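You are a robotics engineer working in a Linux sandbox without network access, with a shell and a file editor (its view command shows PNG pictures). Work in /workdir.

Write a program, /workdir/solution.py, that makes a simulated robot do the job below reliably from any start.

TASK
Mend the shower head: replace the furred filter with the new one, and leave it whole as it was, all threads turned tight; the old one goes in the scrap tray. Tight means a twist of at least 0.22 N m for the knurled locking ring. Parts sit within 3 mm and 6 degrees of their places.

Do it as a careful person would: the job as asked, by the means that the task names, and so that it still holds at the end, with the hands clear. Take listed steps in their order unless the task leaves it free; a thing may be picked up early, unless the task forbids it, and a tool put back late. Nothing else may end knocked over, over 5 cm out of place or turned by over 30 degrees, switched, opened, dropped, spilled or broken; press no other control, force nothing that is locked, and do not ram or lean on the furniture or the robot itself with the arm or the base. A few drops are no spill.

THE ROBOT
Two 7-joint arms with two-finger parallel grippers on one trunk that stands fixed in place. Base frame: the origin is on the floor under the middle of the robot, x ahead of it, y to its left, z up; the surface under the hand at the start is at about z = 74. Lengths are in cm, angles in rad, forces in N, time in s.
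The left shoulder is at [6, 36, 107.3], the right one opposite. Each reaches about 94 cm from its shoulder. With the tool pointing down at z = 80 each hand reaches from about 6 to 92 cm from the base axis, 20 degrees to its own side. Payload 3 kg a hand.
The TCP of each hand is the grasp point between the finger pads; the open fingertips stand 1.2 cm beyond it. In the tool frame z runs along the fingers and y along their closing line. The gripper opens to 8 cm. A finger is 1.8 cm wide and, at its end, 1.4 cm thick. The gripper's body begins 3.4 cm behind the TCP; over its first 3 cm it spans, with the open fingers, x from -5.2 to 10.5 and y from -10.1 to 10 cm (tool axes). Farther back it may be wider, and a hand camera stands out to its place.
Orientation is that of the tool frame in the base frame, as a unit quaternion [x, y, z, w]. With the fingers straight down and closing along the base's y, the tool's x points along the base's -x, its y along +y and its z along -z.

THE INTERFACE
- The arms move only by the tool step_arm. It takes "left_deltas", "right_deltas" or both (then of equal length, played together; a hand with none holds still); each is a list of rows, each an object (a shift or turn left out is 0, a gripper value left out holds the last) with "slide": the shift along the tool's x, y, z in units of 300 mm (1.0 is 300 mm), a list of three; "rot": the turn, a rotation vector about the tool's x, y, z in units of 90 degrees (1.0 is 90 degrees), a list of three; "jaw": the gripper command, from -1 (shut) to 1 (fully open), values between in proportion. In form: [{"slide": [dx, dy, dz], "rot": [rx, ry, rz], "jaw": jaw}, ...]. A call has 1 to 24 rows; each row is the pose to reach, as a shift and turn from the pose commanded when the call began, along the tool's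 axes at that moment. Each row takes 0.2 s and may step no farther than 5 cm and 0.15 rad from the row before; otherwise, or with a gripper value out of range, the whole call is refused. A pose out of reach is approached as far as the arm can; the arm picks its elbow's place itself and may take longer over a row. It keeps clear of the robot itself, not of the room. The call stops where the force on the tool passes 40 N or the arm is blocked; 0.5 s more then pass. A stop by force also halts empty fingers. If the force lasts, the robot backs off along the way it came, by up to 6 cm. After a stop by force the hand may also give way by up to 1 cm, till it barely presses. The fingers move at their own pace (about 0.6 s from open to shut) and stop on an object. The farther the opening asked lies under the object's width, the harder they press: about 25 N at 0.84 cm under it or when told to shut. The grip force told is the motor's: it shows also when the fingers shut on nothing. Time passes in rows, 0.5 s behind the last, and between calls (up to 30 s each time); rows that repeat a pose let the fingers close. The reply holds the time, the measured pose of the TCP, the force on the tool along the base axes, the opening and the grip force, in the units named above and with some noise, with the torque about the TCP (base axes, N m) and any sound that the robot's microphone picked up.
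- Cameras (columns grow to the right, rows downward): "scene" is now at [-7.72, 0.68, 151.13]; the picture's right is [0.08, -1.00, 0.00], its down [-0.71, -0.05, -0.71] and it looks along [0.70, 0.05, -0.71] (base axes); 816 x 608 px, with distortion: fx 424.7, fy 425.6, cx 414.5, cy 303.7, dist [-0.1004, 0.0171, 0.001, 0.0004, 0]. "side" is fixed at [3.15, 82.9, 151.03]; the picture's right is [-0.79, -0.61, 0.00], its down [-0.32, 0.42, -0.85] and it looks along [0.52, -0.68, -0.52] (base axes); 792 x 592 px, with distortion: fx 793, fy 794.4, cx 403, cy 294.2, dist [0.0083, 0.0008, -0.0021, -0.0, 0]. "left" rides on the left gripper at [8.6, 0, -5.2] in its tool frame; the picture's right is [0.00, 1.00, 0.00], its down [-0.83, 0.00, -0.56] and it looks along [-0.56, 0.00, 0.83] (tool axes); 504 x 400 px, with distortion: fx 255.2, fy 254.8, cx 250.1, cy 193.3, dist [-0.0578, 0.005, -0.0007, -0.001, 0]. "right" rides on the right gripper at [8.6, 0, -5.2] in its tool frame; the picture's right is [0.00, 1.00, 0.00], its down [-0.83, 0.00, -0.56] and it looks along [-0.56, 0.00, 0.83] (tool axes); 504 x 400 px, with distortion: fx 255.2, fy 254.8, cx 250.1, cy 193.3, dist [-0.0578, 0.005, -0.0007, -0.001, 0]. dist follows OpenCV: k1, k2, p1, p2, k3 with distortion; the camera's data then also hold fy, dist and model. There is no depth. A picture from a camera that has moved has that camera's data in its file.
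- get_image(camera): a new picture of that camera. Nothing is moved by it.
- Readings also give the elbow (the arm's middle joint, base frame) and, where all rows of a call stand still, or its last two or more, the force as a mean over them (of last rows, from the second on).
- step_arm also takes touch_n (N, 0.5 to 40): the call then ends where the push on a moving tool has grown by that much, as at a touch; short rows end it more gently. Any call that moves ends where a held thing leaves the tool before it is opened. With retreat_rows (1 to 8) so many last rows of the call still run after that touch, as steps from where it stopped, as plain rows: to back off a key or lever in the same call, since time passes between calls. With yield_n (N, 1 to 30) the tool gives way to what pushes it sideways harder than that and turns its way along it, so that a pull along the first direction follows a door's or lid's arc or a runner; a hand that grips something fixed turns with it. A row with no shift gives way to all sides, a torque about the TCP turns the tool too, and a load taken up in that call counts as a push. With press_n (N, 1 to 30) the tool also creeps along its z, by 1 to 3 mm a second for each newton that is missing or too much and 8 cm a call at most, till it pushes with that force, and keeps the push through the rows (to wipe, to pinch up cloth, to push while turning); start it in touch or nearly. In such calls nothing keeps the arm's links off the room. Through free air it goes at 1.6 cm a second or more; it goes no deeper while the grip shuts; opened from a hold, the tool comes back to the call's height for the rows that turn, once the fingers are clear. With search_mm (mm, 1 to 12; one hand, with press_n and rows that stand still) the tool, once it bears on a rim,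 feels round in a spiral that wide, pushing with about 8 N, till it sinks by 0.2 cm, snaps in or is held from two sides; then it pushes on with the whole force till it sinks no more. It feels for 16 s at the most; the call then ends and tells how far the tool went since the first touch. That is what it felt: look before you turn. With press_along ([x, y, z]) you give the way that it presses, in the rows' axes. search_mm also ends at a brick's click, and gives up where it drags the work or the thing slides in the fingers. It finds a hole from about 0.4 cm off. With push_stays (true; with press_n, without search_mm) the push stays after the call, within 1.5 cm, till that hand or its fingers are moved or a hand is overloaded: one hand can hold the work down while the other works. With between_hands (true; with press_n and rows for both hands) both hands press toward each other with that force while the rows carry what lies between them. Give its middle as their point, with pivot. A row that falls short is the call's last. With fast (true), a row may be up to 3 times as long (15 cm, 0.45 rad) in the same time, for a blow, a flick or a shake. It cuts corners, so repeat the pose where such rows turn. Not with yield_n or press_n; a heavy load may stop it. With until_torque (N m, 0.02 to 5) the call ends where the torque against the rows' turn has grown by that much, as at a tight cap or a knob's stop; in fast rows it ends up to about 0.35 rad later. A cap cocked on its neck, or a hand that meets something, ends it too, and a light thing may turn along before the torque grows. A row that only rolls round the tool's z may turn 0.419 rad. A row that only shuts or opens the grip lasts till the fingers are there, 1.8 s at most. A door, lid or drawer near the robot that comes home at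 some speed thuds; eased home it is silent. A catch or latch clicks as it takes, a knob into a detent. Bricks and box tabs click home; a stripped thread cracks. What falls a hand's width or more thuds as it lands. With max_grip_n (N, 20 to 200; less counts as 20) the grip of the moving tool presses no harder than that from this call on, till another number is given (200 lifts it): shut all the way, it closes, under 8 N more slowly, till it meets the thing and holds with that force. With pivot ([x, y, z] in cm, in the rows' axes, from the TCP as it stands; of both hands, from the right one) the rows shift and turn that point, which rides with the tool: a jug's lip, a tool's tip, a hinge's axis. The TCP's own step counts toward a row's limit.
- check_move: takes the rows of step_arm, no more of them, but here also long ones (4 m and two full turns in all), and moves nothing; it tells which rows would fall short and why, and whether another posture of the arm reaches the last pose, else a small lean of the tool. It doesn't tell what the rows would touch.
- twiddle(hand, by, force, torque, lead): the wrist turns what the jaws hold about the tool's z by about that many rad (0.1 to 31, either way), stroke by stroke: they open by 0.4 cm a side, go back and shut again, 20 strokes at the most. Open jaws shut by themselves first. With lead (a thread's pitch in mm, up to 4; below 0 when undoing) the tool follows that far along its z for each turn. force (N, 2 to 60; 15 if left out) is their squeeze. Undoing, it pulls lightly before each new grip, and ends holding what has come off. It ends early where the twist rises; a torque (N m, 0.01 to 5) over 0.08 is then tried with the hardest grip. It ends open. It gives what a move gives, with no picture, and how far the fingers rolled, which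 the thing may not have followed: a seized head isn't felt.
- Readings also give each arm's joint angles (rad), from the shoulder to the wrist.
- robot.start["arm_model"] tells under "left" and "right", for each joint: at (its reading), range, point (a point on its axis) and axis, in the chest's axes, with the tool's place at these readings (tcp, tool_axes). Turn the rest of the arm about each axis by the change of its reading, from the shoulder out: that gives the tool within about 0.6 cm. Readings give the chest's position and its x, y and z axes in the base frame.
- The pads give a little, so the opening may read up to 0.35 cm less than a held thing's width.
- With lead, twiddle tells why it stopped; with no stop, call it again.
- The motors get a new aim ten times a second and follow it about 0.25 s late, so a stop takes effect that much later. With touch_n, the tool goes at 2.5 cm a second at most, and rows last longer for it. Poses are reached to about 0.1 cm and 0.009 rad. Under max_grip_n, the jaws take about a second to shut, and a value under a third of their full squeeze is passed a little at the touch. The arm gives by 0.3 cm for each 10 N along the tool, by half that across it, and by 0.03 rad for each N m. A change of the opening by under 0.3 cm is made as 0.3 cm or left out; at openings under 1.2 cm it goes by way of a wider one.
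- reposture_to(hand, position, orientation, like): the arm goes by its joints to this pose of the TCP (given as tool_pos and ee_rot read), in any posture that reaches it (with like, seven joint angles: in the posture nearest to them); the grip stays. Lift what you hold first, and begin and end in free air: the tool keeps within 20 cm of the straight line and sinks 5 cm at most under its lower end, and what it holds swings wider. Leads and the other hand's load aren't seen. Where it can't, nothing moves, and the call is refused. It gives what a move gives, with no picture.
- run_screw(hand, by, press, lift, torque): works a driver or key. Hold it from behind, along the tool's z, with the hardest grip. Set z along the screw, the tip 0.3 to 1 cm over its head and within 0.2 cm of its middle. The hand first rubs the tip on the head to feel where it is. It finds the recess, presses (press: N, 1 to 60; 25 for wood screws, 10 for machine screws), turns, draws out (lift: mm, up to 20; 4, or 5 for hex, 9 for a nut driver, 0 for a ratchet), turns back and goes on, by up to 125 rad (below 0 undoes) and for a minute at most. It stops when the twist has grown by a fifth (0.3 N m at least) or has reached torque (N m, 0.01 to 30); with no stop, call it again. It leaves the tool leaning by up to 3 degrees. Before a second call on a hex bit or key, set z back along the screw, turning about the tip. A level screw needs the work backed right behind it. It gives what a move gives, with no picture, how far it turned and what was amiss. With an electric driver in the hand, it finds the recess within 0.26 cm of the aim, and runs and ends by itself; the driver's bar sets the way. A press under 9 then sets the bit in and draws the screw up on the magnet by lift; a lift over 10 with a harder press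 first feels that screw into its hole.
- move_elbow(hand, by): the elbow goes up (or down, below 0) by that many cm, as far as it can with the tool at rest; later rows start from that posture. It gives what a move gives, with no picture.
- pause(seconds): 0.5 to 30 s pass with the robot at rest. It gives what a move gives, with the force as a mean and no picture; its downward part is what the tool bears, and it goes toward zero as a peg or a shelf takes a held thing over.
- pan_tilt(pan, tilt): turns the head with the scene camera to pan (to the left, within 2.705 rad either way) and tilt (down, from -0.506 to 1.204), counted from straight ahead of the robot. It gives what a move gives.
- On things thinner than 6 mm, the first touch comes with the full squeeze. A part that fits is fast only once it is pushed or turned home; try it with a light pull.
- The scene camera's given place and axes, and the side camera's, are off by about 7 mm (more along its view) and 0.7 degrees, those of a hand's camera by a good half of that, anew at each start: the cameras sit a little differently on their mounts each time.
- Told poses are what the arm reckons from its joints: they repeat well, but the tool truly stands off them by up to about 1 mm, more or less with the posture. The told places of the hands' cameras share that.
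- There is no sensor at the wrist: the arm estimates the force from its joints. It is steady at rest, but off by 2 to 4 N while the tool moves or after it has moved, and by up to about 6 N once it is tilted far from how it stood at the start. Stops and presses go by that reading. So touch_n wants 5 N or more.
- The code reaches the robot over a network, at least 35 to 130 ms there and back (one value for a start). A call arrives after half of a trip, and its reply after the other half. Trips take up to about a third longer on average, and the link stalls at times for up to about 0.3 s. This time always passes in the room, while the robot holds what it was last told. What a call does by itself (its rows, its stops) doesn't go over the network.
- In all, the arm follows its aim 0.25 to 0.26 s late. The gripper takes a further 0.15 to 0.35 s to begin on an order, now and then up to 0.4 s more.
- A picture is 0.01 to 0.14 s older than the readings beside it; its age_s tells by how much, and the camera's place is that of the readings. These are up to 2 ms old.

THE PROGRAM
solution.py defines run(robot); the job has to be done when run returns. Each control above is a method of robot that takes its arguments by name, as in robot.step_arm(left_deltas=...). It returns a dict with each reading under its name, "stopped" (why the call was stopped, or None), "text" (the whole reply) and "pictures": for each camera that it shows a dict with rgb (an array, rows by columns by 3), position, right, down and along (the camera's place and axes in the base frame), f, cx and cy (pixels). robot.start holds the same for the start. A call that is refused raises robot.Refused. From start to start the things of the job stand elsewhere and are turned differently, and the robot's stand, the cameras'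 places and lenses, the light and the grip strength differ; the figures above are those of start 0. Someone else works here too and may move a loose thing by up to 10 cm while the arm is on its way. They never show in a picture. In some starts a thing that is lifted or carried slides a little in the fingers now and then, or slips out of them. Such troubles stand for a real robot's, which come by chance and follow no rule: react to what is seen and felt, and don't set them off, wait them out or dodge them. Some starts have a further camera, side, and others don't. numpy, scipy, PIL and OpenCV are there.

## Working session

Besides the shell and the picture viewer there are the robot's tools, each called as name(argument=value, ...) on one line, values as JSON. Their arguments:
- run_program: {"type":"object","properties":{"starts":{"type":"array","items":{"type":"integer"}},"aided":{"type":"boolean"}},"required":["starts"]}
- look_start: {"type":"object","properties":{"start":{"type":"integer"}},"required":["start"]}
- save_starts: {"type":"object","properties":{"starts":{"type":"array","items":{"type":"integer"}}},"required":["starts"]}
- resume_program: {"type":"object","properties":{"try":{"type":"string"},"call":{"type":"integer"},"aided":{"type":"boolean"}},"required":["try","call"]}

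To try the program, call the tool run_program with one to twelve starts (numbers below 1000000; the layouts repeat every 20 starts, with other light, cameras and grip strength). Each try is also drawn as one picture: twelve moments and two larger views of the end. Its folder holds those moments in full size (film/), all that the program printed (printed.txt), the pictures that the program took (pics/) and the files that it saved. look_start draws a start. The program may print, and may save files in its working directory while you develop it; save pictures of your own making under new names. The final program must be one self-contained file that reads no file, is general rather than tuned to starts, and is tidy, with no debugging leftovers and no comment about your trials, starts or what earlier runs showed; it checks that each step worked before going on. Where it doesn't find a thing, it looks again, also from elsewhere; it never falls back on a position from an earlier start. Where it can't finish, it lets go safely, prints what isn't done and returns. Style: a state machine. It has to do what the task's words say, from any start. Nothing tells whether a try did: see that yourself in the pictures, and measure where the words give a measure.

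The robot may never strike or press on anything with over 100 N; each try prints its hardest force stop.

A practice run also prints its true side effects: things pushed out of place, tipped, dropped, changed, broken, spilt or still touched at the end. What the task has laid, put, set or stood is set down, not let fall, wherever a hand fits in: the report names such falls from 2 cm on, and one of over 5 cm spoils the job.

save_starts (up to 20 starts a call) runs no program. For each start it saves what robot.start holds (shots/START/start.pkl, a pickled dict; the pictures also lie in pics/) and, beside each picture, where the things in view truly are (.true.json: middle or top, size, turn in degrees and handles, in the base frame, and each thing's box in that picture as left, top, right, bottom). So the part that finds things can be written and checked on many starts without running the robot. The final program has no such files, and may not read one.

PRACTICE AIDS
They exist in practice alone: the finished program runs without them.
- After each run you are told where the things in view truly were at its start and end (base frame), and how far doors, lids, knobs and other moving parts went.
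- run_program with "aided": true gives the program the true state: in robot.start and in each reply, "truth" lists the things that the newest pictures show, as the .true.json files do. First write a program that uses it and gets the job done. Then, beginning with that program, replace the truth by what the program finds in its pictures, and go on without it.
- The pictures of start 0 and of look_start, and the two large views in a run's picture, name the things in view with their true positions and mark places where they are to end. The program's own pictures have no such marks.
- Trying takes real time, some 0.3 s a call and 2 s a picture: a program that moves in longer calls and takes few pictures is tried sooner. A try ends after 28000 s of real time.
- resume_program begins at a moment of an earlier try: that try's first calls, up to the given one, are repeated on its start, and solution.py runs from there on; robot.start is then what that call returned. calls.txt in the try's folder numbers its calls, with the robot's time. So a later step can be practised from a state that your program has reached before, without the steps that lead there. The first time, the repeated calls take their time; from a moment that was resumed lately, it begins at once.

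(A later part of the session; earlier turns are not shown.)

```bash
cd /workdir && cat src/a_vision.py
```

```text
"""Mend the shower head: swap its furred filter for the new one.

The scene camera finds the holder and the trays. The hand cameras are calibrated on the nozzles
of the spray face and then find every part by fitting its outline to the edges in their pictures.
A state machine takes the head apart and builds it up again. Each state looks first and hands over
to the next only when it sees its part in place, so a part that was moved, slid or fell is simply
found and taken again.

Lengths are in cm, angles in rad, places in the base frame.
"""
from collections import Counter, namedtuple
from enum import Enum
from functools import lru_cache, partial

import cv2
import numpy as np
from scipy.ndimage import map_coordinates, maximum_filter
from scipy.optimize import least_squares
from scipy.spatial.transform import Rotation

UP = np.array([0.0, 0.0, 1.0])
TABLE = 74.0
BODY_TOP = TABLE + 8.0          # the body's rim, on which filter and face stand
SEAL_TOP = BODY_TOP + 0.6
HEAD_TOP = BODY_TOP + 3.4
TRAVEL = TABLE + 16.0           # hand height at which a carried part clears the head
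REACH = 79.5                    # from a shoulder, with the fingers down
NEAR, FAR = 38.0, 75.0          # the range of x from which a hand may look, turned any way

LEAD = 0.2 / (2 * np.pi)        # the ring's rise for each rad
THREAD = 19.2                   # its turn from the thread's mouth to tight
RING_TIGHT = BODY_TOP - 0.1     # height of its middle when tight
STROKE = (-1.7, 0.85)           # the wrist's yaw at both ends of a stroke
AIM_TWIST = 0.42                # N m; both well over what is asked, since the twist is an estimate
TIGHT_TWIST = 0.35
GRIP, HARD_GRIP = 30, 60        # N
STEEP = 0.55                    # a pitch of the hand that needs much room

SURE_FIT = 0.46                 # agreement of an outline with a picture's edges: beyond doubt,
GOOD_FIT = 0.36                 # enough where nothing fits better,
FAIR_FIT = 0.26                 # and enough for a part that must be about there
GOOD_NOZZLES = 0.4
GOOD_PLATE = 0.45
LEVEL = np.radians(6)

Pose = namedtuple('Pose', 'centre axis score')


class Trouble(Exception):
    """A step did not work out; its state may try again."""


# ---------------------------------------------------------------------------------- geometry

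def rot(vector):
    return Rotation.from_rotvec(vector).as_matrix()


def unit(vector):
    return vector / (np.linalg.norm(vector, axis=-1, keepdims=True) + 1e-12)


def at(point, z):
    return np.array([point[0], point[1], z], float)


def apart(a, b):
    """Distance in plan."""
    return np.linalg.norm(np.asarray(a)[..., :2] - np.asarray(b)[..., :2], axis=-1)


def lean(axis):
    return np.arccos(np.clip(axis[..., 2], -1, 1))


def hand(yaw=0.0, pitch=0.0):
    """Tool axes with the fingers down; a positive pitch raises the camera's side."""
    return rot(yaw * UP) @ rot([0, pitch, 0]) @ np.diag([-1.0, 1.0, -1.0])


def circle(axis, count):
    """Unit vectors round an axis."""
    first = unit(np.cross(axis, [0.13, 0.99, 0.02]))
    angles = np.linspace(0, 2 * np.pi, count, endpoint=False)[:, None]
    return np.cos(angles) * first + np.sin(angles) * np.cross(axis, first)


def level_grid(centre, reach, step):
    """Points on the level plane through centre; rows run along x, columns along y."""
    ticks = np.arange(-round(reach / step), round(reach / step) + 1) * step
    return np.stack(np.meshgrid(ticks, ticks, [0.0], indexing='ij'), -1)[:, :, 0] + centre


def blur(image, sigma):
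    return cv2.GaussianBlur(image, (0, 0), sigma)


def peaks(scores, size, count):
    """Indices of the highest local maxima."""
    found = np.argwhere(scores == maximum_filter(scores, size))
    return [tuple(index) for index in found[np.argsort(-scores[tuple(found.T)])[:count]]]


# ---------------------------------------------------------------------------------- pictures

class View:
    """A picture with its camera. mount is the camera's error: a turn and a shift in its own axes."""

    def __init__(self, picture, mount=np.zeros(6)):
        self.told_axes = np.array([picture['right'], picture['down'], picture['along']], float)
        self.told_place = np.array(picture['position'], float)
        self.focal = np.array([picture['f'], picture.get('fy', picture['f'])], float)
        self.middle = np.array([picture['cx'], picture['cy']], float)
        self.distortion = np.array(picture.get('dist', np.zeros(5)), float)
        self.remount(mount)
        self.light = np.log(picture['rgb'].astype(np.float32) + 14.0)
        self.grey = self.light.mean(2)
        self.sharp = self.edge_field()
        self.soft = blur(self.sharp, 1.0)

    def remount(self, mount):
        self.axes = rot(mount[:3]) @ self.told_axes
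        self.place = self.told_place + mount[3:] @ self.told_axes

    def edge_field(self):
        """Each pixel's edge direction as a double-angle vector, of length 1 on a clear edge."""
        smooth = blur(self.light, 0.8)
        gx, gy = (cv2.Sobel(smooth, cv2.CV_32F, *order) / 8 for order in ((1, 0), (0, 1)))
        xx, yy, xy = (gx * gx).mean(2), (gy * gy).mean(2), (gx * gy).mean(2)
        power = xx + yy
        grain = 4 * np.median(power) + 0.008 ** 2
        crest = power / (cv2.dilate(power, np.ones((3, 3), np.uint8)) + 1e-9)
        return np.dstack([xx - yy, 2 * xy]) * (crest / (power + grain))[..., None]

    def project(self, points):
        local = (points - self.place) @ self.axes.T
        depth = np.maximum(local[..., 2], 0.5)
        x, y = np.clip(local[..., 0] / depth, -1.6, 1.6), np.clip(local[..., 1] / depth, -1.6, 1.6)
        k1, k2, p1, p2, k3 = self.distortion
        r2 = x * x + y * y
        gain = 1 + r2 * (k1 + r2 * (k2 + r2 * k3))
        u = x * gain + 2 * p1 * x * y + p2 * (r2 + 2 * x * x)
        v = y * gain + p1 * (r2 + 2 * y * y) + 2 * p2 * x * y
        return np.stack([u, v], -1) * self.focal + self.middle

    @staticmethod
    def pick(image, pixels):
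        rows = pixels.reshape(-1, pixels.shape[-2], 2).astype(np.float32)
        return cv2.remap(image, rows, None, cv2.INTER_LINEAR).reshape(pixels.shape[:-1] + image.shape[2:])

    def sample(self, image, points):
        return self.pick(image, self.project(points))

    def colour(self, points):
        """Log colour at the points, counted from the table's colour round them."""
        middle = points.reshape(-1, 3).mean(0)
        table = self.sample(self.light, level_grid(at(middle, TABLE), 25, 1)).reshape(-1, 3)
        table = table[table.any(1)]
        grey = table.mean(1, keepdims=True)
        return self.sample(self.light, points) - np.median(table - grey, 0) - np.median(grey)

    def agreement(self, field, points, tangents, weights):
        """How well the picture's edges run along the tangents, for each set of points."""
        pixels = self.project(points)
        along = unit(self.project(points + 0.02 * tangents) - pixels)
        u, v = along[..., 0], along[..., 1]
        seen = self.pick(field, pixels)
        return (seen[..., 0] * (v * v - u * u) - 2 * seen[..., 1] * u * v) @ weights / weights.sum()


# ---------------------------------------------------------------------------------- holder and trays

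Plate = namedtuple('Plate', 'name size floor rim tint')
HOLDER = Plate('holder', (12.0, 10.0), TABLE + 1.8, TABLE + 1.8, (-3.0, 0.0, 3.0))
SPARES = Plate('spares tray', (16.0, 14.0), TABLE + 0.4, TABLE + 1.2, (-3.0, 0.0, 3.0))
SCRAP = Plate('scrap tray', (15.0, 13.0), TABLE + 0.4, TABLE + 2.5, (2.0, -2.0, 0.0))


class Footprint:
    """Where a plate lies."""

    def __init__(self, plate, centre, yaw):
        self.plate, self.centre, self.yaw = plate, centre, yaw

    def outside(self, points):
        """How far the points lie outside the plate's outline; below 0 within it."""
        local = (points - self.centre) @ rot(self.yaw * UP)
        return (np.abs(local[..., :2]) - np.array(self.plate.size) / 2).max(-1)


def bare_table(colour):
    """Mask of what has the table's hue and about its brightness."""
    colour = blur(colour, 1.5)
    grey = colour.mean(2)
    return (np.abs(colour - grey[..., None]).max(2) < 0.08) & (np.abs(grey) < 0.45)


def find_plate(view, plate, near, reach, besides=()):
    """Match a rectangle of the plate's colour. The leaflet behind the work shows such shapes too,
    so the nearer of two alike wins."""
    step, half = 0.25, 52
    grid = level_grid(at(near, TABLE), reach + half * step, step)
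    tint = np.minimum(*(view.colour(grid + rise * UP) @ plate.tint for rise in (0, plate.rim - TABLE)))
    tinted = np.float32(np.clip(tint - 0.2, 0, 1))
    for other in besides:
        tinted[other.outside(grid) < 0.5] = 0
    places = grid[half:-half, half:-half]
    best, footprint = -np.inf, None
    for yaw in np.radians(np.arange(0, 180, 4)):
        outside = Footprint(plate, np.zeros(3), yaw).outside(level_grid(np.zeros(3), half * step, step))
        within, border = (outside < 0) & (outside > -3), (outside > 0.3) & (outside < 2)
        scores = cv2.matchTemplate(tinted, np.float32(within / within.sum() - border / border.sum()), cv2.TM_CCORR)
        ranks = np.where(scores > GOOD_PLATE, scores - 0.015 * places[..., 0], -np.inf)
        index = np.unravel_index(ranks.argmax(), ranks.shape)
        if ranks[index] > best:
            best, footprint = ranks[index], Footprint(plate, places[index], yaw)
    return footprint


# ---------------------------------------------------------------------------------- nozzles

Nozzles = namedtuple('Nozzles', 'score centre turn pixels good')


def nozzle_pattern(turn):
    return np.array([[radius * np.cos(angle), radius * np.sin(angle), 0.0]
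                     for radius, count in ((0.5, 6), (1.1, 12), (1.72, 18))
                     for angle in turn + np.arange(count) * 2 * np.pi / count])


def find_nozzles(view, near, reach, scales=(0.96, 1.0, 1.04)):
    """Match the pattern of dark nozzles on a level spray face, then centre on each of them."""
    step, half = 0.04, 50
    grid = level_grid(near, reach + 2.2, step)
    plan = view.sample(view.grey, grid)
    dark = blur(plan, 0.2 / step) - blur(plan, 0.07 / step)
    spots = np.tanh(dark / 0.12)
    ticks = np.arange(-half, half + 1) * step
    matches = []
    for scale in scales:
        for turn in np.radians(np.arange(0, 60, 4)):
            pattern = nozzle_pattern(turn) * scale
            gx, gy = (np.exp(-(ticks[:, None] - pattern[:, i]) ** 2 / (2 * 0.09 ** 2)) for i in (0, 1))
            dots = (gx @ gy.T).astype(np.float32)
            scores = cv2.matchTemplate(spots, dots - blur(dots, 0.18 / step), cv2.TM_CCORR_NORMED)
            _, score, _, (column, row) = cv2.minMaxLoc(scores)
            matches.append((score, row, column, turn, scale))
    score, row, column, turn, scale = max(matches)
    centre = grid[row + half, column + half]
    expected = (nozzle_pattern(turn) * scale + centre - grid[0, 0])[:, :2] / step
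    window = level_grid(np.zeros(3), 4, 1).reshape(-1, 3)[:, :2]
    found = expected
    for _ in range(8):
        patch = map_coordinates(dark, (found[:, None] + window).transpose(2, 0, 1), order=1, mode='nearest')
        weights = np.maximum(patch, 0) ** 2 * np.exp(-(window ** 2).sum(1) / 18)
        found = found + weights @ window / (weights.sum(1, keepdims=True) + 1e-9)
    strength = map_coordinates(dark, found.T, order=1, mode='nearest')
    good = (strength > 0.4 * np.median(strength)) & (apart(found, expected) * step < 0.2)
    points = np.c_[found * step, np.zeros(len(found))] + grid[0, 0]
    return Nozzles(score, centre, turn, view.project(points), good)


def solve_mount(sightings):
    """The camera's mount error and the middle of the face's top, from (view, nozzles) pairs."""
    first = sightings[0][1]

    def errors(unknown):
        mount, top, spin, tip = unknown[:6], unknown[6:9], unknown[9], unknown[10:]
        rows = [(top[2:] - first.centre[2]) / 0.03, mount[:3] / 0.007, mount[3:] / 0.5, tip / 0.02]
        for view, nozzles in sightings:
            view.remount(mount)
            turn = first.turn + round((nozzles.turn - first.turn) / (np.pi / 3)) * np.pi / 3
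            points = nozzle_pattern(turn + spin) @ rot([*tip, 0]).T + top
            rows.append((view.project(points) - nozzles.pixels)[nozzles.good].ravel() / 2)
        return np.concatenate(rows)

    solved = least_squares(errors, np.r_[np.zeros(6), first.centre, np.zeros(3)],
                           x_scale=np.repeat([0.01, 0.3, 0.3, 0.01], 3))
    if np.sqrt(np.mean(solved.fun ** 2)) > 1.0:
        raise Trouble('the views of the nozzles do not agree')
    return solved.x[:6], solved.x[6:9]


# ---------------------------------------------------------------------------------- round parts

class Solid:
    """A body of revolution about its middle: its sections as (radius, height) polygons, the rims
    (radius, height, weight) that show as edges, its wall (radius, low, high, weight) and the weight
    of the knurls along that wall."""
    CELL = 0.04

    def __init__(self, sections, rims, wall, knurls=0.0):
        self.sections, self.rims, self.wall, self.knurls = sections, rims, wall, knurls
        filled = np.zeros((400, 100), np.uint8)
        for section in sections:
            cv2.fillPoly(filled, [np.int32(np.round(np.array(section) / self.CELL + [0, 200]))], 1)
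        self.filled = cv2.erode(filled, np.ones((3, 3), np.uint8))

    def joined(self, other, height):
        """This solid, partly hidden by another on its axis."""
        shifted = [np.array(section) + [0, height] for section in other.sections]
        return Solid(self.sections + shifted, self.rims, self.wall)

    def edges(self, eye, axis, spacing):
        """Points, tangents and weights of the edges that show from eye, counted from the middle."""
        lines = []
        for radius, height, weight in self.rims:
            out = circle(axis, int(2 * np.pi * radius / spacing))
            lines.append((radius * out + height * axis, np.cross(axis, out), np.full(len(out), weight)))
        radius, low, high, weight = self.wall
        if self.knurls:
            out = circle(axis, int(2 * np.pi * radius / spacing))
            lines.append((radius * out, axis + 0 * out, self.knurls * np.maximum(out @ unit(eye), 0)))
        across = eye - (eye @ axis) * axis
        sine = radius / max(np.linalg.norm(across), 1e-6)
        heights = np.arange(low + spacing / 2, high, spacing)[:, None]
        for side in (-1, 1) if sine < 0.8 else ():
            out = sine * unit(across) + side * np.sqrt(1 - sine ** 2) * np.cross(axis, unit(across))
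            lines.append((radius * out + heights * axis, axis + 0 * heights, np.full(len(heights), weight)))
        points, tangents, weights = map(np.concatenate, zip(*lines))
        rays = unit(eye - points)
        paths = points[:, None] + rays[:, None] * np.arange(0.15, 7, 0.15)[:, None]
        z = paths @ axis
        r = np.sqrt(np.maximum((paths ** 2).sum(-1) - z ** 2, 0))
        cells = np.clip(z / self.CELL + 200.5, 0, 399).astype(int), np.minimum(r / self.CELL + 0.5, 99).astype(int)
        shows = ~self.filled[cells].any(1)
        weights = weights * np.linalg.norm(np.cross(tangents, rays), axis=1)
        return points[shows], tangents[shows], weights[shows]

    def scan(self, view, near, axis, reach, count):
        """The best places of the solid on the level plane round near."""
        grid = level_grid(near, reach, min(2.2 * np.linalg.norm(view.place - near) / view.focal[0], 0.25))
        scores = np.zeros(grid.shape[:2])
        for i in range(0, len(grid), 25):
            for j in range(0, len(grid), 25):
                tile = grid[i:i + 25, j:j + 25]
                points, tangents, weights = self.edges(view.place - tile.mean((0, 1)), axis, 0.5)
                scores[i:i + 25, j:j + 25] = view.agreement(view.soft, tile[:, :, None] + points, tangents, weights)
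        return [Pose(grid[index], axis, scores[index]) for index in peaks(scores, 7, count)]

    def refine(self, views, pose, shifts, turns=()):
        """Improve a pose by ever smaller random mixes of the given shifts and turns. Of three
        views the worst is left out, as the solid may be hidden there."""
        motions = np.array([[*shift, 0, 0, 0] for shift in shifts] + [[0, 0, 0, *turn] for turn in turns])
        centre, axis, _ = pose
        chance = np.random.default_rng(0)
        for narrowing in range(8):
            moves = chance.normal(size=(240, len(motions))) @ motions * 0.66 ** narrowing
            moves[0] = 0
            spins = rot(moves[:, 3:]).transpose(0, 2, 1)
            scores = []
            for view in views:
                points, tangents, weights = self.edges(view.place - centre, axis, 0.25)
                scores.append(view.agreement(view.soft if narrowing < 2 else view.sharp,
                                             points @ spins + centre + moves[:, None, :3], tangents @ spins, weights))
            scores = np.sort(scores, 0)[-2:].mean(0)
            move = moves[np.argsort(-scores)[:5]].mean(0)
            centre, axis = centre + move[:3], rot(move[3:]) @ axis
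        return Pose(centre, axis, scores.max())


SIDEWAYS = 0.15 * np.eye(3)[:2]
ANY_SHIFT = 0.15 * np.eye(3)
ANY_TURN = 0.1 * np.eye(3)

BODY = Solid([[(0, -1.0), (2.44, -1.0), (2.44, 0), (1.82, 0), (1.8, 0.6), (1.53, 0.6), (1.53, 0), (0, 0)]],
             [(2.43, 0, 1.0), (1.84, 0.1, 0.8), (1.8, 0.56, 0.8), (1.53, 0.6, 0.8), (2.46, -0.94, 1.0)],
             (2.45, -0.94, 0, 1.0))
PLAIN_FILTER = Solid([[(0, -1.4), (1.38, -1.4), (1.5, -1.28), (1.5, 1.22), (1.32, 1.4), (0, 1.4)]],
                     [(1.5, 1.22, 1.0), (1.5, -1.28, 1.0)], (1.5, -1.28, 1.22, 1.0))
MESHED_FILTER = Solid(PLAIN_FILTER.sections, PLAIN_FILTER.rims + [(1.19, 1.4, 1.0)], PLAIN_FILTER.wall)
CAP = Solid([[(1.85, -1.7), (2.42, -1.7), (2.42, -1.35), (2.23, -1.35), (2.23, 1.5), (2.03, 1.69), (0, 1.69),
              (0, 1.2), (1.85, 1.2)]],
            [(2.03, 1.69, 1.0), (2.23, 1.5, 0.7), (2.23, -1.35, 1.0), (2.42, -1.35, 0.5), (2.42, -1.7, 0.5),
             (1.85, -1.7, 1.0)], (2.23, -1.35, 1.5, 1.0))
COLLAR = Solid([[(2.5, -0.85), (2.85, -0.85), (2.85, 0.85), (2.23, 0.85), (2.23, 0.43), (2.5, 0.43)]],
               [(2.23, 0.85, 1.0), (2.85, 0.84, 0.7), (2.83, -0.82, 0.6), (2.5, -0.85, 1.0), (2.22, 0.43, 0.5),
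                (2.84, 0.44, 0.6)], (2.86, -0.85, 0.85, 0.7), knurls=3.0)


class Part:
    """A loose part: its shape alone and on the head, the height of its middle there, how far it
    slides on to get there, and how far over its middle the fingers take it."""

    def __init__(self, name, solid, seated, seat, entry, grip):
        self.name, self.solid, self.seated = name, solid, seated
        self.seat, self.entry, self.grip = seat, entry, grip
        self.width = 2 * solid.wall[0]
        self.radius, self.half = np.abs(solid.sections[0]).max(0)

    def depth(self, axis):
        """From its middle down to its lowest point."""
        return self.half * np.abs(axis[..., 2]) + self.radius * np.sin(lean(axis))

    def settles(self, on_side):
        """The lean up to which it safely drops square when it is let go."""
        return 0.55 * np.where(on_side, np.arctan2(self.half, self.radius), np.arctan2(self.radius, self.half))


STEM = Part('body', BODY, BODY, BODY_TOP, 0.0, 0.0)
OLD = Part('furred filter', PLAIN_FILTER, PLAIN_FILTER.joined(BODY, -1.4), BODY_TOP + 1.4, 0.6, 0.8)
NEW = Part('new filter', MESHED_FILTER, MESHED_FILTER.joined(BODY, -1.4), BODY_TOP + 1.4, 0.6, 0.8)
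FACE = Part('spray face', CAP, CAP.joined(BODY, -1.7), BODY_TOP + 1.7, 2.8, 1.1)
RING = Part('locking ring', COLLAR, COLLAR.joined(CAP, 1.2).joined(BODY, -0.5), BODY_TOP + 0.5, 3.75, 0.6)


def has_colour(view, part, pose):
    """Whether the colour there fits the part: the furred filter is brown, the new one and the face
    are grey, and the ring mirrors anything."""
    out = circle(unit(view.place - pose.centre), 24)
    red, green, blue = view.colour(pose.centre + np.vstack([0.4 * out, 0.8 * out, 1.2 * out])).T
    brown = np.percentile(green - blue, 85) > 0.14
    return part is RING or (brown if part is OLD else not brown and abs(np.median(red - blue)) < 0.22)


def shows_mesh(view, pose):
    """Whether the filter's end along its axis bears the mesh: a dark disc in a pale rim."""
    out = circle(pose.axis, 36)
    disc, rim = (view.sample(view.grey, pose.centre + 1.4 * pose.axis + radius * out) for radius in (0.98, 1.29))
    return np.median(rim - disc) > 0.07


def flipped(pose):
    return pose._replace(axis=-pose.axis)


def is_upright(view, part, solid, pose):
    """Whether what was fitted as the upright part is that part, and right way up."""
    if pose.score < GOOD_FIT:
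        return False
    if part in (OLD, NEW):
        return has_colour(view, part, pose) and (part is OLD or shows_mesh(view, pose))
    if part is FACE:
        return find_nozzles(view, pose.centre + part.half * UP, 0.4).score > GOOD_NOZZLES
    return pose.score > solid.refine([view], flipped(pose), SIDEWAYS).score


def stands_level(view, solid, pose, rise, tilt):
    """Whether the fit keeps its height and its lean within these bounds once they are left free."""
    free = solid.refine([view], pose, ANY_SHIFT, ANY_TURN)
    return abs(free.centre[2] - pose.centre[2]) < rise and lean(free.axis) < tilt


def fit_upright(view, solid, near, reach):
    """Poses of the upright solid with its middle at near's height, the best first."""
    return best_first(solid.refine([view], pose, SIDEWAYS) for pose in solid.scan(view, near, UP, reach, 4))


def sight_head(view, top, near, reach):
    """Where a picture shows the head, going by the part that is now its top; None if nowhere."""
    if top is FACE:
        found, good = find_nozzles(view, at(near, HEAD_TOP), reach), GOOD_NOZZLES
    else:
        found, good = fit_upright(view, top.seated, at(near, top.seat), reach)[0], GOOD_FIT
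    return found.centre if found.score > good else None


def best_first(poses):
    return sorted(poses, key=lambda pose: -pose.score)


def glimpse(view, part, near, reach):
    """Poses, the likeliest first, in which a picture from high up may show the part on the table."""
    rough = [pose for axis in [UP, -UP, *circle(UP, 12)]
             for pose in part.solid.scan(view, at(near, TABLE + 0.4 + part.depth(axis)), axis, reach, 12)
             if has_colour(view, part, pose)]
    return best_first(part.solid.refine([view], pose, SIDEWAYS, [0.1 * UP]) for pose in best_first(rough)[:40])


def fit_lying(views, part, floor_point, is_borne):
    """The part's best pose near a point of the surface that it lies on, whichever way up, among
    those in which something would bear it; None if there is none."""
    axes = [UP, -UP] + [np.cos(tilt) * UP + np.sin(tilt) * out
                        for tilt, count in ((20, 6), (45, 12), (68, 16), (90, 24), (112, 16), (135, 12), (160, 6))
                        for tilt in [np.radians(tilt)] for out in circle(UP, count)]
    poses = []
    for view in views:
        rough = [part.solid.scan(view, floor_point + part.depth(axis) * UP, axis, 3.0, 1)[0] for axis in axes]
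        poses += [part.solid.refine(views, pose, [*ANY_SHIFT, unit(pose.centre - view.place)], ANY_TURN)
                  for pose in best_first(rough)[:5]]
    poses = [pose for pose in poses if is_borne(pose) and sum(has_colour(view, part, pose) for view in views) >= 2]
    if not poses:
        return None
    best = best_first(poses)[0]
    best = best_first(part.solid.refine(views, pose, ANY_SHIFT, ANY_TURN) for pose in (best, flipped(best)))[0]
    if part is NEW:
        view, end = max(((view, end) for view in views for end in (best, flipped(best))),
                        key=lambda pair: unit(pair[0].place - best.centre) @ pair[1].axis)
        best = end if shows_mesh(view, end) else flipped(end)
    return best
```

```bash
cd /workdir && cat src/z_dev.py; echo ------; cat dev/drop.py; echo ------; cat dev/undo.py; echo -----; cat build.sh dev/ed.py dev/sum.sh dev/lg.sh; ls; ls dev
```

```text
# ================= development harness (not part of the final program)
import pickle as _pk, time as _time, traceback as _tb, os as _os
_LOG = open('log.txt', 'w')
np.set_printoptions(precision=2, suppress=True, linewidth=200)
_S = dict(t=0, n=0, calls=0, truth={}, depth=0)
def _log(*a):
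    print(f"{_S['t']:6.1f} #{_S['calls']}", '  ' * _S['depth'], *a, file=_LOG); _LOG.flush()
_print = print
def print(*a, **k):
    if 'file' not in k: _log('PRINT', *a)
    _print(*a, **k)
def _fmt(v):
    if isinstance(v, Pose): return f'Pose({v.centre} lean {np.degrees(lean(v.axis)):.0f} head {np.degrees(np.arctan2(v.axis[1], v.axis[0])):.0f} s {v.score:.2f})'
    if isinstance(v, Part): return v.name
    if isinstance(v, Arm): return v.side
    if isinstance(v, Nozzles): return f'Nozzles({v.score:.2f} {v.centre})'
    if isinstance(v, Footprint): return f'{v.plate.name} {v.centre} {np.degrees(v.yaw):.0f}'
    if isinstance(v, Plate): return v.name
    if isinstance(v, Grasp): return f'Grasp({v.position} z {v.axes[:, 2]} y {v.axes[:, 1]})'
    if hasattr(v, 'gi_frame'): return ''
    if isinstance(v, (list, tuple)): return '[' + ', '.join(_fmt(x) for x in v[:3]) + ']'
    if isinstance(v, View): return 'view'
    if isinstance(v, (Solid, Job, Bench, partial)): return ''
    if isinstance(v, (float, np.floating)): return f'{v:.2f}'
    return str(v)
def _trace(owner, name, enter=False):
    f = owner[name] if isinstance(owner, dict) else getattr(owner, name)
    def g(*a, **k):
        if enter: _log('>', name, *map(_fmt, a)); _S['depth'] += 1
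        try: r = f(*a, **k)
        except Trouble as e: _log('!', name, e); raise
        finally: _S['depth'] -= enter
        _log('<' if enter else '=', name, *([] if enter or name == 'choose' else map(_fmt, a)), '->', _fmt(r)); return r
    if isinstance(owner, dict): owner[name] = g
    else: setattr(owner, name, g)
for _n in [s.name.lower() for s in State][:-1] + 'find_head find_scrap_tray locate find_standing find_lying search take put_down insert let_go reach_ring'.split(): _trace(Job, _n, True)
for _n in 'find_plate find_nozzles solve_mount fit_upright fit_lying is_upright glimpse'.split(): _trace(globals(), _n)
_nip = Job.nip
def _nip2(arm):
    y = arm.yaw; t = _nip(arm); _log('NIP', round(t, 2), 'turn', round(y - arm.yaw, 2)); _print('nip', round(t, 2), round(y - arm.yaw, 2)); return t
Job.nip = staticmethod(_nip2)
_trace(Job, 'face_stays'); _trace(Arm, 'measure_load'); _trace(Arm, 'choose'); _trace(globals(), 'stands_level')
class _Robot:
    def __init__(s, r): s.r = r; s.start = r.start; s.Refused = r.Refused; s.job = None
    def __getattr__(s, name):
        def call(**k):
            if name == 'step_arm' and INJECT: k = INJECT(s, k)
            _S['calls'] += 1
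            rep = getattr(s.r, name)(**k); _S['t'] = rep.get('t', _S['t'])
            for sd in ('left', 'right'):
                if sd + '_joint angles' in rep:
                    j = np.array(rep[sd + '_joint angles']); lo, hi = _S.get(sd, (j, j)); _S[sd] = (np.minimum(lo, j), np.maximum(hi, j))
            if name == 'get_image':
                d = dict(rep['pictures'][k['camera']]); d['rgb'] = cv2.imencode('.png', d['rgb'])[1]; d['truth'] = rep.get('truth'); d['cam'] = k['camera']
                d['mount'] = getattr(s.job, k['camera']).mount if k['camera'] != 'scene' else np.zeros(6)
                _S['n'] += 1; _pk.dump(d, open(f"{_S['n']:03d}.pkl", 'wb'))
                _log('pic', _S['n'], k['camera'], ' | '.join(f"{t['name'].split()[-1] if 'filter' not in t['name'] else t['name'][:3]} {t['centre']} t{t['tilt']}" for t in rep.get('truth') or [] if 'centre' in t and t['name'].split()[-1] in ('filter', 'face', 'ring', 'body')))
            elif name == 'step_arm':
                side = 'left' if 'left_deltas' in k else 'right'
                keys = ('t:', 'stops so far', 'left_', 'right_', 'chest', 'head pan', 'left joints', 'right joints', 'taken')
                x = ' | '.join(l for l in rep['text'].split('\n') if not l.startswith(keys))
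                o = {a: b for a, b in k.items() if 'deltas' not in a}
                if x or o: _log('.', side, o, rep[side + '_tool_pos'], 'F', rep[side + '_ft_force'], 'M', rep[side + '_moment'], 'w', rep[side + '_gripper_width'], rep[side + '_finger_force'], x[:250])
            elif name == 'check_move' and 'every row' not in rep['text']: _log('check', rep['text'][:160].replace('\n', ' '))
            return rep
        return call
INJECT = AFTER = None
def run(robot):
    r = _Robot(robot); r.job = Job(r); t0 = _time.time()
    try: r.job.run()
    except Exception: _print(_tb.format_exc()[-1200:])
    if AFTER: AFTER(r.job, robot)
    _log('JOINTS', _S.get('left'), _S.get('right'))
    _print('t', _S['t'], 'real', round(_time.time() - t0))
------
_D = dict(rng=None, done=set(), plan={})
def INJECT(s, k):
    if _D['rng'] is None: _D['rng'] = np.random.default_rng(int(abs(s.start['left_tool_pos'][0] * 1000 + s.start['right_tool_pos'][1] * 77)))
    side = 'left' if 'left_deltas' in k else 'right'
    arm = getattr(s.job, side); rows = k[side + '_deltas']
    if not arm.load or len(k) > 1 or 'slide' not in rows[0] or len(rows) < 2: return k
    key = (arm.load.part.name, s.job.scrapped)
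    if key in _D['done']: return k
    left = _D['plan'].setdefault(key, int(_D['rng'].integers(4, 7))) - len(rows)
    _D['plan'][key] = left
    if left > 0: return k
    _D['done'].add(key)
    cut = max(len(rows) + left, 1)
    _log('INJECT DROP', key)
    return {side + '_deltas': rows[:cut] + [dict(rows[cut - 1], jaw=min((arm.load.part.width + 1.0) / 4 - 1, 1))] * 2}
_real_print = print
def print(*a, **k):
    if 'file' in k or a[0].startswith(('The shower', 'Not done')): _real_print(*a, **k)
    else: _log('PRINT', *a)
------
def AFTER(job, robot):
    arm = job.left
    if job.reach_ring(arm, 0.0) is None: return
    arm.shut(60)
    p = arm.position.copy(); y = arm.yaw; out = [robot.pause(seconds=0.5)['left_moment'][2]]
    for k in range(36):
        y += 0.012
        r = robot.step_arm(left_deltas=[arm.row(p, hand(y))] * 2); arm.read(r)
        arm.position, arm.axes = p, hand(y)
        out.append(r['left_moment'][2])
    _log('UNDO', out); _print('undo peak', round(np.median(out) - min(out), 2))
-----
#!/bin/bash
cd /workdir; cat src/a_vision.py src/b_job.py src/z_dev.py "$@" > solution.py; python3 -m pyflakes solution.py 2>/dev/null; python3 -c "import ast;ast.parse(open('solution.py').read())"
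class Ed:
    def __init__(s, p): s.p = p; s.s = open(p).read()
    def rep(s, a, b, cnt=1):
        assert s.s.count(a) == cnt, (a, s.s.count(a)); s.s = s.s.replace(a, b)
    def between(s, a, b, new):
        i = s.s.index(a); j = s.s.index(b, i); s.s = s.s[:i] + new + s.s[j:]
    def save(s): open(s.p, 'w').write(s.s)
#!/bin/bash
for r in /workdir/runs/$1_*; do echo "== $(basename $r)"; grep "INJECT\|PRINT\|< search\|JOINTS" $r/log.txt | grep -v "Searching" | sed 's/  */ /g; s/#[0-9]* //; s/PRINT While trying to [^:]*://; s/INJECT DROP (.\([a-z ]*\).*/DROP \1/; s/\.[0-9] / /' | awk '/DROP/{d=1; printf "%s;", $0; next} d&&/left the fingers/{d=0; next} {print ""; printf "%s", substr($0,1,170)}'; echo; done
#!/bin/bash
# lg.sh run from to [width]
awk -v a=$2 -v b=$3 '$1>=a && $1<=b' runs/$1/log.txt | grep -v "= find_nozzles\|= is_upright\| \. \(left\|right\) {'max_grip\|^[ 0-9.#]*< \|= stands_level\|> let_go\|> locate\|^[ 0-9.#]*! " | python3 -c "
import sys,re
seen={}
for l in sys.stdin:
    l=l.rstrip()
    m=re.match(r'(.*pic \d+ \w+) ?(.*)',l)
    if m:
        new=[]
        for it in m.group(2).split(' | '):
            if it and seen.get(it.split()[0])!=it: seen[it.split()[0]]=it; new.append(it)
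        l=m.group(1)+' '+' | '.join(new)
    l=re.sub(r'\), Pose.*',')',l); l=re.sub(r' +',' ',l).replace('lean 0 head 0 ','').replace('[view, view, view] ','').replace('view ','')
    print(l[:${4:-170}])
"
build.sh
dev
pics
runs
shots
solution.py
src
src_v31
start0
a.png
b.png
b1.png
b2.png
b3.png
b4.png
collect.py
drop.py
ds.py
ed.py
g1.py
g2.py
geo.py
hy.py
lg.sh
lib0.py
lib1.py
m.py
mont.py
mounts.pkl
pv.py
s1.py
s2.py
s3.py
s4.py
s5.py
scenes0.png
scenes1.png
sum.sh
t.py
t1.py
t10.py
t11.py
t2.py
t3.py
t4.py
t5.py
t6.py
t7.py
t8.py
t9.py
tab.py
u1.py
u2.py
u3.py
u4.py
u5.py
undo.py
v1.py
v2.py
w1.py
w2.py
w3.py
w4.py
x1.py
x10.py
x11.py
x12.py
x2.py
x3.py
x4.py
x5.py
x6.py
x7.py
x8.py
x9.py
y1.py
y2.py
zoom.py
```

```bash
cd /workdir && grep -h JOINTS runs/03[2-4]_*/log.txt | sed 's/  */ /g' | cut -c1-220; ls runs | tail -20; dev/sum.sh 034 | cut -c1-200 | head -120
```

```text
2577.7 #965 JOINTS (array([-0.53, -1.64, -2.26, 0.77, -2.2 , -0.33, -1.55]), array([2.87, 1.15, 0.79, 2.96, 0.6 , 1.58, 2.08])) (array([-0.46, -0.63, -0.64, 1. , -0.37, 0.21, -1.81]), array([0.79, 1.12, 0.73, 2.97, 0.56,
1959.1 #621 JOINTS (array([-0.04, -1.24, -2.31, 0.8 , -1.26, 0.08, -2.43]), array([2.86, 1.11, 0.49, 2.84, 2.25, 1.44, 2.08])) (array([-0.74, -0.58, -0.2 , 1.07, -2.02, -0.04, -0.97]), array([0.57, 1.06, 1. , 2.69, 0.25,
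 811.4 #438 JOINTS (array([-1.41, -1.38, -2.31, 1.26, -2.04, 0.11, -1.11]), array([2.86, 1.07, 2.19, 2.71, 1.9 , 1.56, 2.07])) (array([-0.27, -0.55, -0.23, 0.96, -0.3 , 0.92, -1.03]), array([0.59, 1.1 , 0.34, 2.68, 0.07,
 889.0 #444 JOINTS (array([-0.04, -1.17, -2.32, 1.4 , -1.33, 0.17, -1.07]), array([2.86, 1.12, 0.51, 2.69, 1.87, 1.4 , 2.08])) (array([-0.33, -0.55, -0.2 , 0.72, -0.33, 0.83, -0.99]), array([0.59, 1.28, 0.39, 2.68, 0.27,
 814.3 #409 JOINTS (array([-2.09, -0.99, -0.97, 1.31, -0.93, 0.33, -1.07]), array([1.46, 1.03, 2.31, 2.68, 1.7 , 1.61, 2.08])) (array([-0.31, -0.54, -0.12, 1.03, -0.69, 0.88, -1.01]), array([0.54, 1.06, 0.61, 2.68, 0.09,
7609.8 #1900 JOINTS (array([-2.48, -1.02, -0.51, 1.31, -0.96, 0.2 , -1.65]), array([1.13, 0.9 , 2.5 , 3.03, 1.03, 1.25, 2.08])) (array([-0.37, -0.62, -0.93, 1.44, -0.61, 0.51, -1.5 ]), array([0.8 , 0.77, 0.89, 2.97, 0.36
031_start31
031_start32
031_start33
031_start34
032_start35
032_start36
032_start37
032_start38
033_start0
033_start33
033_start38
033_start6
034_start35
034_start39
034_start40
034_start41
034_start42
034_start43
035_start43
036_start43
== 034_start35
 109 DROP locking ring;
 765 < search -> Pose([ 77.66 -64.66 77.21] lean 110 head 180 s 0.47)
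 786  the locking ring is no longer where it was seen.
1166 < search -> Pose([ 77.91 -64.67 76.75] lean 110 head 180 s 0.48)
1186  the locking ring is no longer where it was seen.
2035 < search -> Pose([54.86 16.15 76.89] lean 111 head -179 s 0.46)
2058  the locking ring is no longer where it was seen.
2136 < search -> Pose([42.17 0.77 74.81] lean 0 head 161 s 0.61)2161 DROP spray face;2212 DROP furred filter;
2248 < search -> Pose([ 66.91 -10.68 75.43] lean 90 head -1 s 0.54)
2298 < search -> Pose([ 56.91 -32.96 76.07] lean 90 head 74 s 0.56)2320 DROP new filter;2370 DROP spray face;2456 DROP locking ring;
2504  the left arm falls short by 6 cm.
2509  the left arm falls short by 6 cm.
2514  the left arm falls short by 6 cm.
2519  the left arm falls short by 6 cm.
2524  the left arm falls short by 6 cm.
2529  the left arm falls short by 6 cm.
2535  the left arm falls short by 6 cm.
2540  the left arm falls short by 6 cm.
2545  the left arm falls short by 6 cm.
2550  the left arm falls short by 6 cm.
2555  the left arm falls short by 6 cm.
2560  the left arm falls short by 6 cm.
2565  the left arm falls short by 6 cm.
2571  the left arm falls short by 6 cm.
2577 PRINT Not done: turn the locking ring tight; check the closed head.
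2577 JOINTS (array([-0.53, -1.64, -2.26, 0.77, -2.2 , -0.33, -1.55]), array([2.87, 1.15, 0.79, 2.96, 0.6 , 1.58, 2.08])) (array([-0.46, -0.63, -0.64, 1. , -0.37, 0.21, -1
== 034_start39
 112 DROP locking ring;
 382 < search -> Pose([53.92 3.39 76.04] lean 151 head -49 s 0.58)
 951 < search -> Pose([60.62 35.9 76.71] lean 109 head 95 s 0.49)
 971  the locking ring is no longer where it was seen.
1051 < search -> Pose([62.03 36.14 77.12] lean 109 head 95 s 0.48)
1076  the fingers did not close on the locking ring.
1513 < search -> Pose([ 63.01 -23.74 78.22] lean 100 head -159 s 0.47)
1536  the locking ring is no longer where it was seen.
1623 < search -> Pose([ 54.13 -19.11 76.63] lean 65 head -70 s 0.49)
1623  neither hand can get at the locking ring.
1653 < search -> Pose([ 54.27 -19.04 76.83] lean 66 head -72 s 0.48)
1653  neither hand can get at the locking ring.
1683 < search -> Pose([ 54.37 -18.93 76.96] lean 66 head -71 s 0.50)
1706  the fingers did not close on the locking ring.
1723 < search -> Pose([ 53.86 -18.38 78.26] lean 114 head 111 s 0.47)
1744  the locking ring is no longer where it was seen.
1760 < search -> Pose([ 54.63 -18.74 77.1 ] lean 64 head -70 s 0.51)
1779  the locking ring is no longer where it was seen.
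1795 < search -> Pose([ 55.14 -18.63 77.03] lean 65 head -70 s 0.46)
1826  the fingers did not close on the locking ring.
1844 < search -> Pose([ 54.58 -18.12 78.23] lean 114 head 111 s 0.47)
1870  the locking ring is no longer where it was seen.
1887 < search -> Pose([ 54.56 -18.83 76.94] lean 64 head -69 s 0.47)
1887  neither hand can get at the locking ring.
1918 < search -> Pose([ 54.32 -18.94 76.98] lean 66 head -69 s 0.47)
1950  the fingers did not close on the locking ring.
1959 PRINT Not done: set the locking ring aside; set the spray face aside; put the furred filter in the scrap tray; fit the new filter; fit the spray face; put the lockin
1959 JOINTS (array([-0.04, -1.24, -2.31, 0.8 , -1.26, 0.08, -2.43]), array([2.86, 1.11, 0.49, 2.84, 2.25, 1.44, 2.08])) (array([-0.74, -0.58, -0.2 , 1.07, -2.02, -0.04, -
== 034_start40
 108 DROP locking ring;
 124 < search -> Pose([65.29 4.27 76.18] lean 27 head -177 s 0.55) 189 DROP spray face;
 250 < search -> Pose([53.61 16.14 75.78] lean 179 head -11 s 0.65)
 309 < search -> Pose([40.94 13.13 76.33] lean 95 head -106 s 0.52) 381 DROP furred filter; 435 DROP new filter;
 476 < search -> Pose([70. 15.63 75.7 ] lean 100 head -99 s 0.59)
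 528 < search -> Pose([41.19 -1.75 75.71] lean 92 head -108 s 0.57) 618 DROP spray face; 672 DROP locking ring;
 811 PRINT The shower head is mended.
 811 JOINTS (array([-1.41, -1.38, -2.31, 1.26, -2.04, 0.11, -1.11]), array([2.86, 1.07, 2.19, 2.71, 1.9 , 1.56, 2.07])) (array([-0.27, -0.55, -0.23, 0.96, -0.3 , 0.92, -1
== 034_start41
 107 DROP locking ring; 167 DROP spray face;
 228 < search -> Pose([53.82 -7.2 75.89] lean 179 head 21 s 0.66)
 286 < search -> Pose([50.64 -6.85 76.44] lean 94 head -105 s 0.53) 357 DROP furred filter;
 375  the hand met something on its way to the furred filter. 436 DROP new filter; 485 DROP spray face;
 517  the left arm falls short by 9 cm.
 548  the left arm falls short by 8 cm.
 578  the left arm falls short by 9 cm.
 610  the left arm falls short by 9 cm.
 642  the left arm falls short by 8 cm.
 673  the left arm falls short by 9 cm.
 703  the left arm falls short by 9 cm.
 734  the left arm falls short by 8 cm.
 763  the left arm falls short by 8 cm.
 792  the left arm falls short by 9 cm.
 823  the left arm falls short by 9 cm.
 854  the left arm falls short by 9 cm.
 886  the left arm falls short by 8 cm.
 889 PRINT Not done: fit the spray face; put the locking ring on; turn the locking ring tight; check the closed head.
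 889 JOINTS (array([-0.04, -1.17, -2.32, 1.4 , -1.33, 0.17, -1.07]), array([2.86, 1.12, 0.51, 2.69, 1.87, 1.4 , 2.08])) (array([-0.33, -0.55, -0.2 , 0.72, -0.33, 0.83, -0
== 034_start42
 115 DROP locking ring; 180 DROP spray face;
 298 < search -> Pose([62.84 5.79 76.58] lean 147 head -42 s 0.70)
 362 < search -> Pose([44.2 13.84 76.24] lean 95 head -108 s 0.58) 437 DROP furred filter;
 455 < search -> Pose([71.6 4.33 83.76] lean 76 head -0 s 0.54)
 504 < search -> Pose([ 71.86 -19.22 75.93] lean 90 head 74 s 0.49) 531 DROP new filter; 586 DROP spray face; 644 DROP locking ring;
 814 PRINT The shower head is mended.
 814 JOINTS (array([-2.09, -0.99, -0.97, 1.31, -0.93, 0.33, -1.07]), array([1.46, 1.03, 2.31, 2.68, 1.7 , 1.61, 2.08])) (array([-0.31, -0.54, -0.12, 1.03, -0.69, 0.88, -1
== 034_start43
 112 DROP locking ring; 185 DROP spray face;
 776  the spray face is nowhere to be seen.
1330  the spray face is nowhere to be seen.
1938  the spray face is nowhere to be seen.
2569  the spray face is nowhere to be seen.
3189 < search -> Pose([34.68 29.9 77.56] lean 99 head 10 s 0.36)
3212  the spray face is no longer where it was seen.
3789 < search -> Pose([34.63 29.52 77.52] lean 103 head 13 s 0.39)
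3815  the spray face is no longer where it was seen.
4403  the spray face is nowhere to be seen.
4930  the spray face is nowhere to be seen.
5472  the spray face is nowhere to be seen.
6014  the spray face is nowhere to be seen.
6574  the spray face is nowhere to be seen.
7091  the spray face is nowhere to be seen.
7590  the spray face is nowhere to be seen.
7609 PRINT Not done: set the spray face aside; put the furred filter in the scrap tray; fit the new filter; fit the spray face; put the locking ring on; turn the locking 
7609 JOINTS (array([-2.48, -1.02, -0.51, 1.31, -0.96, 0.2 , -1.65]), array([1.13, 0.9 , 2.5 , 3.03, 1.03, 1.25, 2.08])) (array([-0.37, -0.62, -0.93, 1.44, -0.61, 0.51, -1
```

```bash
cd /workdir && dev/lg.sh 034_start35 100 420 200 | head -70; cat dev/s5.py; cat dev/lib1.py | head -40
```

```text
 107.4 #65 pic 14 left body [54.6, -4.7, 79.2] t0 | new [63.2, 16.2, 75.8] t0 | face [54.5, -4.8, 83.7] t0 | ring [54.4, -4.9, 83.5] t0
 107.4 #65 = face_stays left -> True
 107.4 #65 > remove_ring
 107.4 #65 > put_down left
 109.0 #67 = choose -> Grasp([41.75 4.53 75.45] z [ 0. 0. -1.] y [0. 1. 0.])
 109.0 #67 INJECT DROP ('locking ring', False)
 110.4 #68 PRINT While trying to set the locking ring aside: the locking ring left the fingers.
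 113.1 #70 > remove_ring
 113.1 #70 > find_standing locking ring [52.59 -3.44 89.37]
 113.9 #71 > reach_ring left 0.00
 114.6 #72 > find_head left spray face 0.00
 116.4 #74 pic 15 left body [54.6, -4.8, 79.2] t0 | face [54.5, -4.9, 83.7] t0 | ring [42.3, 0.7, 74.8] t0
 119.9 #75 . left {'touch_n': 10} [54.46, -4.86, 83.07] F [0.3, 0.3, 1.1] M [-0.03, -0.03, 0.25] w 8.02 0.0
 119.9 #76 pic 16 left 
 122.9 #79 pic 17 left 
 122.9 #79 = fit_upright [52.59 -3.44 76.65] 2 -> [Pose([53.5 -4.7 76.65] s 0.19)
 122.9 #79 = fit_upright [52.59 -3.44 76.65] 12 -> [Pose([42.21 0.17 76.65] s 0.26)
 122.9 #79 > search locking ring [52.59 -3.44 89.37]
 122.9 #79 PRINT Searching for the locking ring.
 122.9 #79 > find_lying locking ring [54.46 -4.88 83. ]
 126.3 #82 pic 18 left 
 129.0 #84 pic 19 left 
 133.4 #86 pic 20 left 
 133.4 #86 = fit_lying locking ring [54.46 -4.88 83. ] -> Pose([54.28 -4.8 83.23] lean 23 head -177 s 0.29)
 162.3 #90 pic 21 right 
 162.3 #90 = glimpse locking ring [52.59 -3.44 74. ] 25 -> [Pose([73.46 21.09 77.25] lean 90 head -61 s 0.61)
 162.3 #90 > find_lying locking ring [73.46 21.09 74. ]
 189.3 #93 pic 22 left 
 192.7 #95 pic 23 left 
 197.2 #97 pic 24 left 
 197.2 #97 = fit_lying locking ring [73.46 21.09 74. ] -> Pose([70.18 21.46 76.16] lean 88 head -180 s 0.33)
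 215.3 #99 pic 25 left 
 218.1 #101 pic 26 left 
 220.8 #103 pic 27 left 
 220.8 #103 = fit_lying locking ring [70.18 21.46 74. ] -> Pose([70.22 18.39 77.26] lean 80 head 2 s 0.37)
 220.8 #103 > find_lying locking ring [ 72.55 -28.55 74. ]
 245.1 #107 pic 28 right 
 248.6 #109 pic 29 right 
 253.1 #111 pic 30 right 
 253.1 #111 = fit_lying locking ring [ 72.55 -28.55 74. ] -> Pose([ 69.2 -29.53 76.44] lean 99 head 123 s 0.26)
 253.1 #111 > find_lying locking ring [41.12 -6.37 74. ]
 277.1 #115 pic 31 left 
 280.5 #117 pic 32 left 
 285.0 #119 pic 33 left 
 285.0 #119 = fit_lying locking ring [41.12 -6.37 74. ] -> Pose([38.98 -8.74 78.4 ] lean 117 head 69 s 0.26)
 309.3 #123 pic 34 right 
 309.3 #123 = glimpse locking ring [72. 0. 74.] 25 -> [Pose([90.93 1.06 77.25] lean 90 head 93 s 0.58)
 309.3 #123 > find_lying locking ring [84.35 -0.31 74. ]
 328.8 #125 pic 35 right 
 331.4 #127 pic 36 right 
 335.9 #129 pic 37 right 
 335.9 #129 = fit_lying locking ring [84.35 -0.31 74. ] -> Pose([86.46 1.42 77.73] lean 72 head -82 s 0.29)
 335.9 #129 > find_lying locking ring [62.24 0.09 74. ]
 359.0 #133 pic 38 left 
 361.7 #135 pic 39 left 
 366.1 #137 pic 40 left 
 366.1 #137 = fit_lying locking ring [62.24 0.09 74. ] -> Pose([64. 3.19 76.54] lean 63 head 77 s 0.08)
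 366.1 #137 > find_lying locking ring [56.85 17.92 74.4 ]
 383.5 #139 pic 41 left 
 386.1 #141 pic 42 left 
 390.6 #143 pic 43 left 
 390.6 #143 = fit_lying locking ring [56.85 17.92 74.4 ] -> Pose([56.63 16.19 77.97] lean 94 head -177 s 0.42)
 410.4 #147 pic 44 right 
 410.4 #147 = glimpse locking ring [52. 0. 74.] 25 -> [Pose([72.94 24.46 77.25] lean 90 head -61 s 0.61)
 410.4 #147 > find_lying locking ring [72.94 24.46 74. ]
exec(open('dev/s1.py').read().split("if __name__")[0])
for r,pics,pt in (('runs/034_start39',[46,47,48],[48.6,3.4,74]),('runs/033_start0',[65,66,67],[76.6,-12.7,74])):
    views=[V(r,n) for n in pics]; t0=time.time()
    p=fit_lying(views,RING,np.array(pt,float),lambda p:-0.6<p.centre[2]-RING.depth(p.axis)-TABLE<1.5)
    print(p and (p.centre,p.axis,round(p.score,2), round(COLLAR.refine(views,flipped(p),ANY_SHIFT,ANY_TURN).score,2),[round(COLLAR.refine([v],p,ANY_SHIFT/50).score,2) for v in views]),time.time()-t0)
    ims=[]
    for n,v in zip(pics,views):
        im=np.ascontiguousarray(load(f'{r}/{n:03d}.pkl')['rgb'][...,::-1]); c=v.project(np.array([pt[0],pt[1],76.9])).astype(int)
        im=cv2.copyMakeBorder(im,60,60,60,60,0)[c[1]:c[1]+120,c[0]:c[0]+120]; im=cv2.resize(np.uint8(255*(im/255)**0.7),None,fx=2.8,fy=2.8,interpolation=cv2.INTER_CUBIC)
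        if p:
            P,_,_=COLLAR.edges(v.place-p.centre,p.axis,0.5)
            for q in (v.project(P+p.centre)-c+60.5)*2.8: cv2.circle(im,tuple(q.astype(int)),1,(0,255,0),-1)
        ims.append(im)
    globals().setdefault('rows',[]).append(np.hstack(ims))
cv2.imwrite('dev/a.png',np.vstack(rows))
import numpy as np, cv2, pickle, json
from scipy.spatial.transform import Rotation as Rot
LOG=open('log.txt','w')
def log(*a):
    print(*a,file=LOG); LOG.flush()
def down(yaw=0.0):
    return Rot.from_euler('z',yaw).as_matrix()@np.diag([-1.,1.,-1.])
COUNT=[0]
class Arm:
    def __init__(s,robot,side):
        s.r=robot; s.side=side; s.read(robot.start); s.cp=s.pos.copy(); s.cR=s.R.copy()
    def read(s,rep):
        k=s.side; s.last=rep
        if k+'_tool_pos' not in rep: return rep
        s.pos=np.array(rep[k+'_tool_pos'],float); s.R=Rot.from_quat(rep[k+'_ee_rot']).as_matrix()
        s.force=np.array(rep[k+'_ft_force']); s.mom=np.array(rep[k+'_moment']); s.width=rep[k+'_gripper_width']; s.grip=rep[k+'_finger_force']
        s.t=rep['t']
        keys=('t:','left_','right_','chest','head pan','left joints','right joints','taken')
        x=' | '.join(l for l in rep['text'].split('\n') if not l.startswith(keys))
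        if x: log('   >>',s.t,x[:300])
        return rep
    @property
    def yaw(s): return np.arctan2(-s.R[1,0],-s.R[0,0])
    def say(s,tag):
        log(tag,s.side,'t',s.t,'pos',s.pos,'yaw',round(s.yaw,3),'F',s.force,'M',s.mom,'w',s.width,'g',s.grip)
    def step(s,rows,**kw):
        return s.read(s.r.step_arm(**{s.side+'_deltas':rows},**kw))
    def sync(s): s.cp=s.pos.copy(); s.cR=s.R.copy()
    def go(s,pos=None,R=None,step=4.0,turn=0.13,hold=0,**kw):
        pos=s.cp.copy() if pos is None else np.array(pos,float); R=s.cR if R is None else R
        for _ in range(4):
            d=s.cR.T@(pos-s.cp); rv=Rot.from_matrix(s.cR.T@R).as_rotvec()
            if turn>0.15: rv[:2]=0
            n=max(1,int(np.ceil(max(np.linalg.norm(d)/step,np.linalg.norm(rv)/turn))))
            m=min(n,24-hold)
            rows=[dict(slide=list(d*(i+1)/n/30),rot=list(rv*(i+1)/n/(np.pi/2))) for i in range(m)]
            rows+= [dict(rows[-1]) for _ in range(hold)]
            rep=s.step(rows,**kw)
            s.cp=s.cp+s.cR@d*m/n; s.cR=s.cR@Rot.from_rotvec(rv*m/n).as_matrix()
            if rep['stopped'] or 'press_n' in kw or np.linalg.norm(s.pos-s.cp)>0.4: 
```

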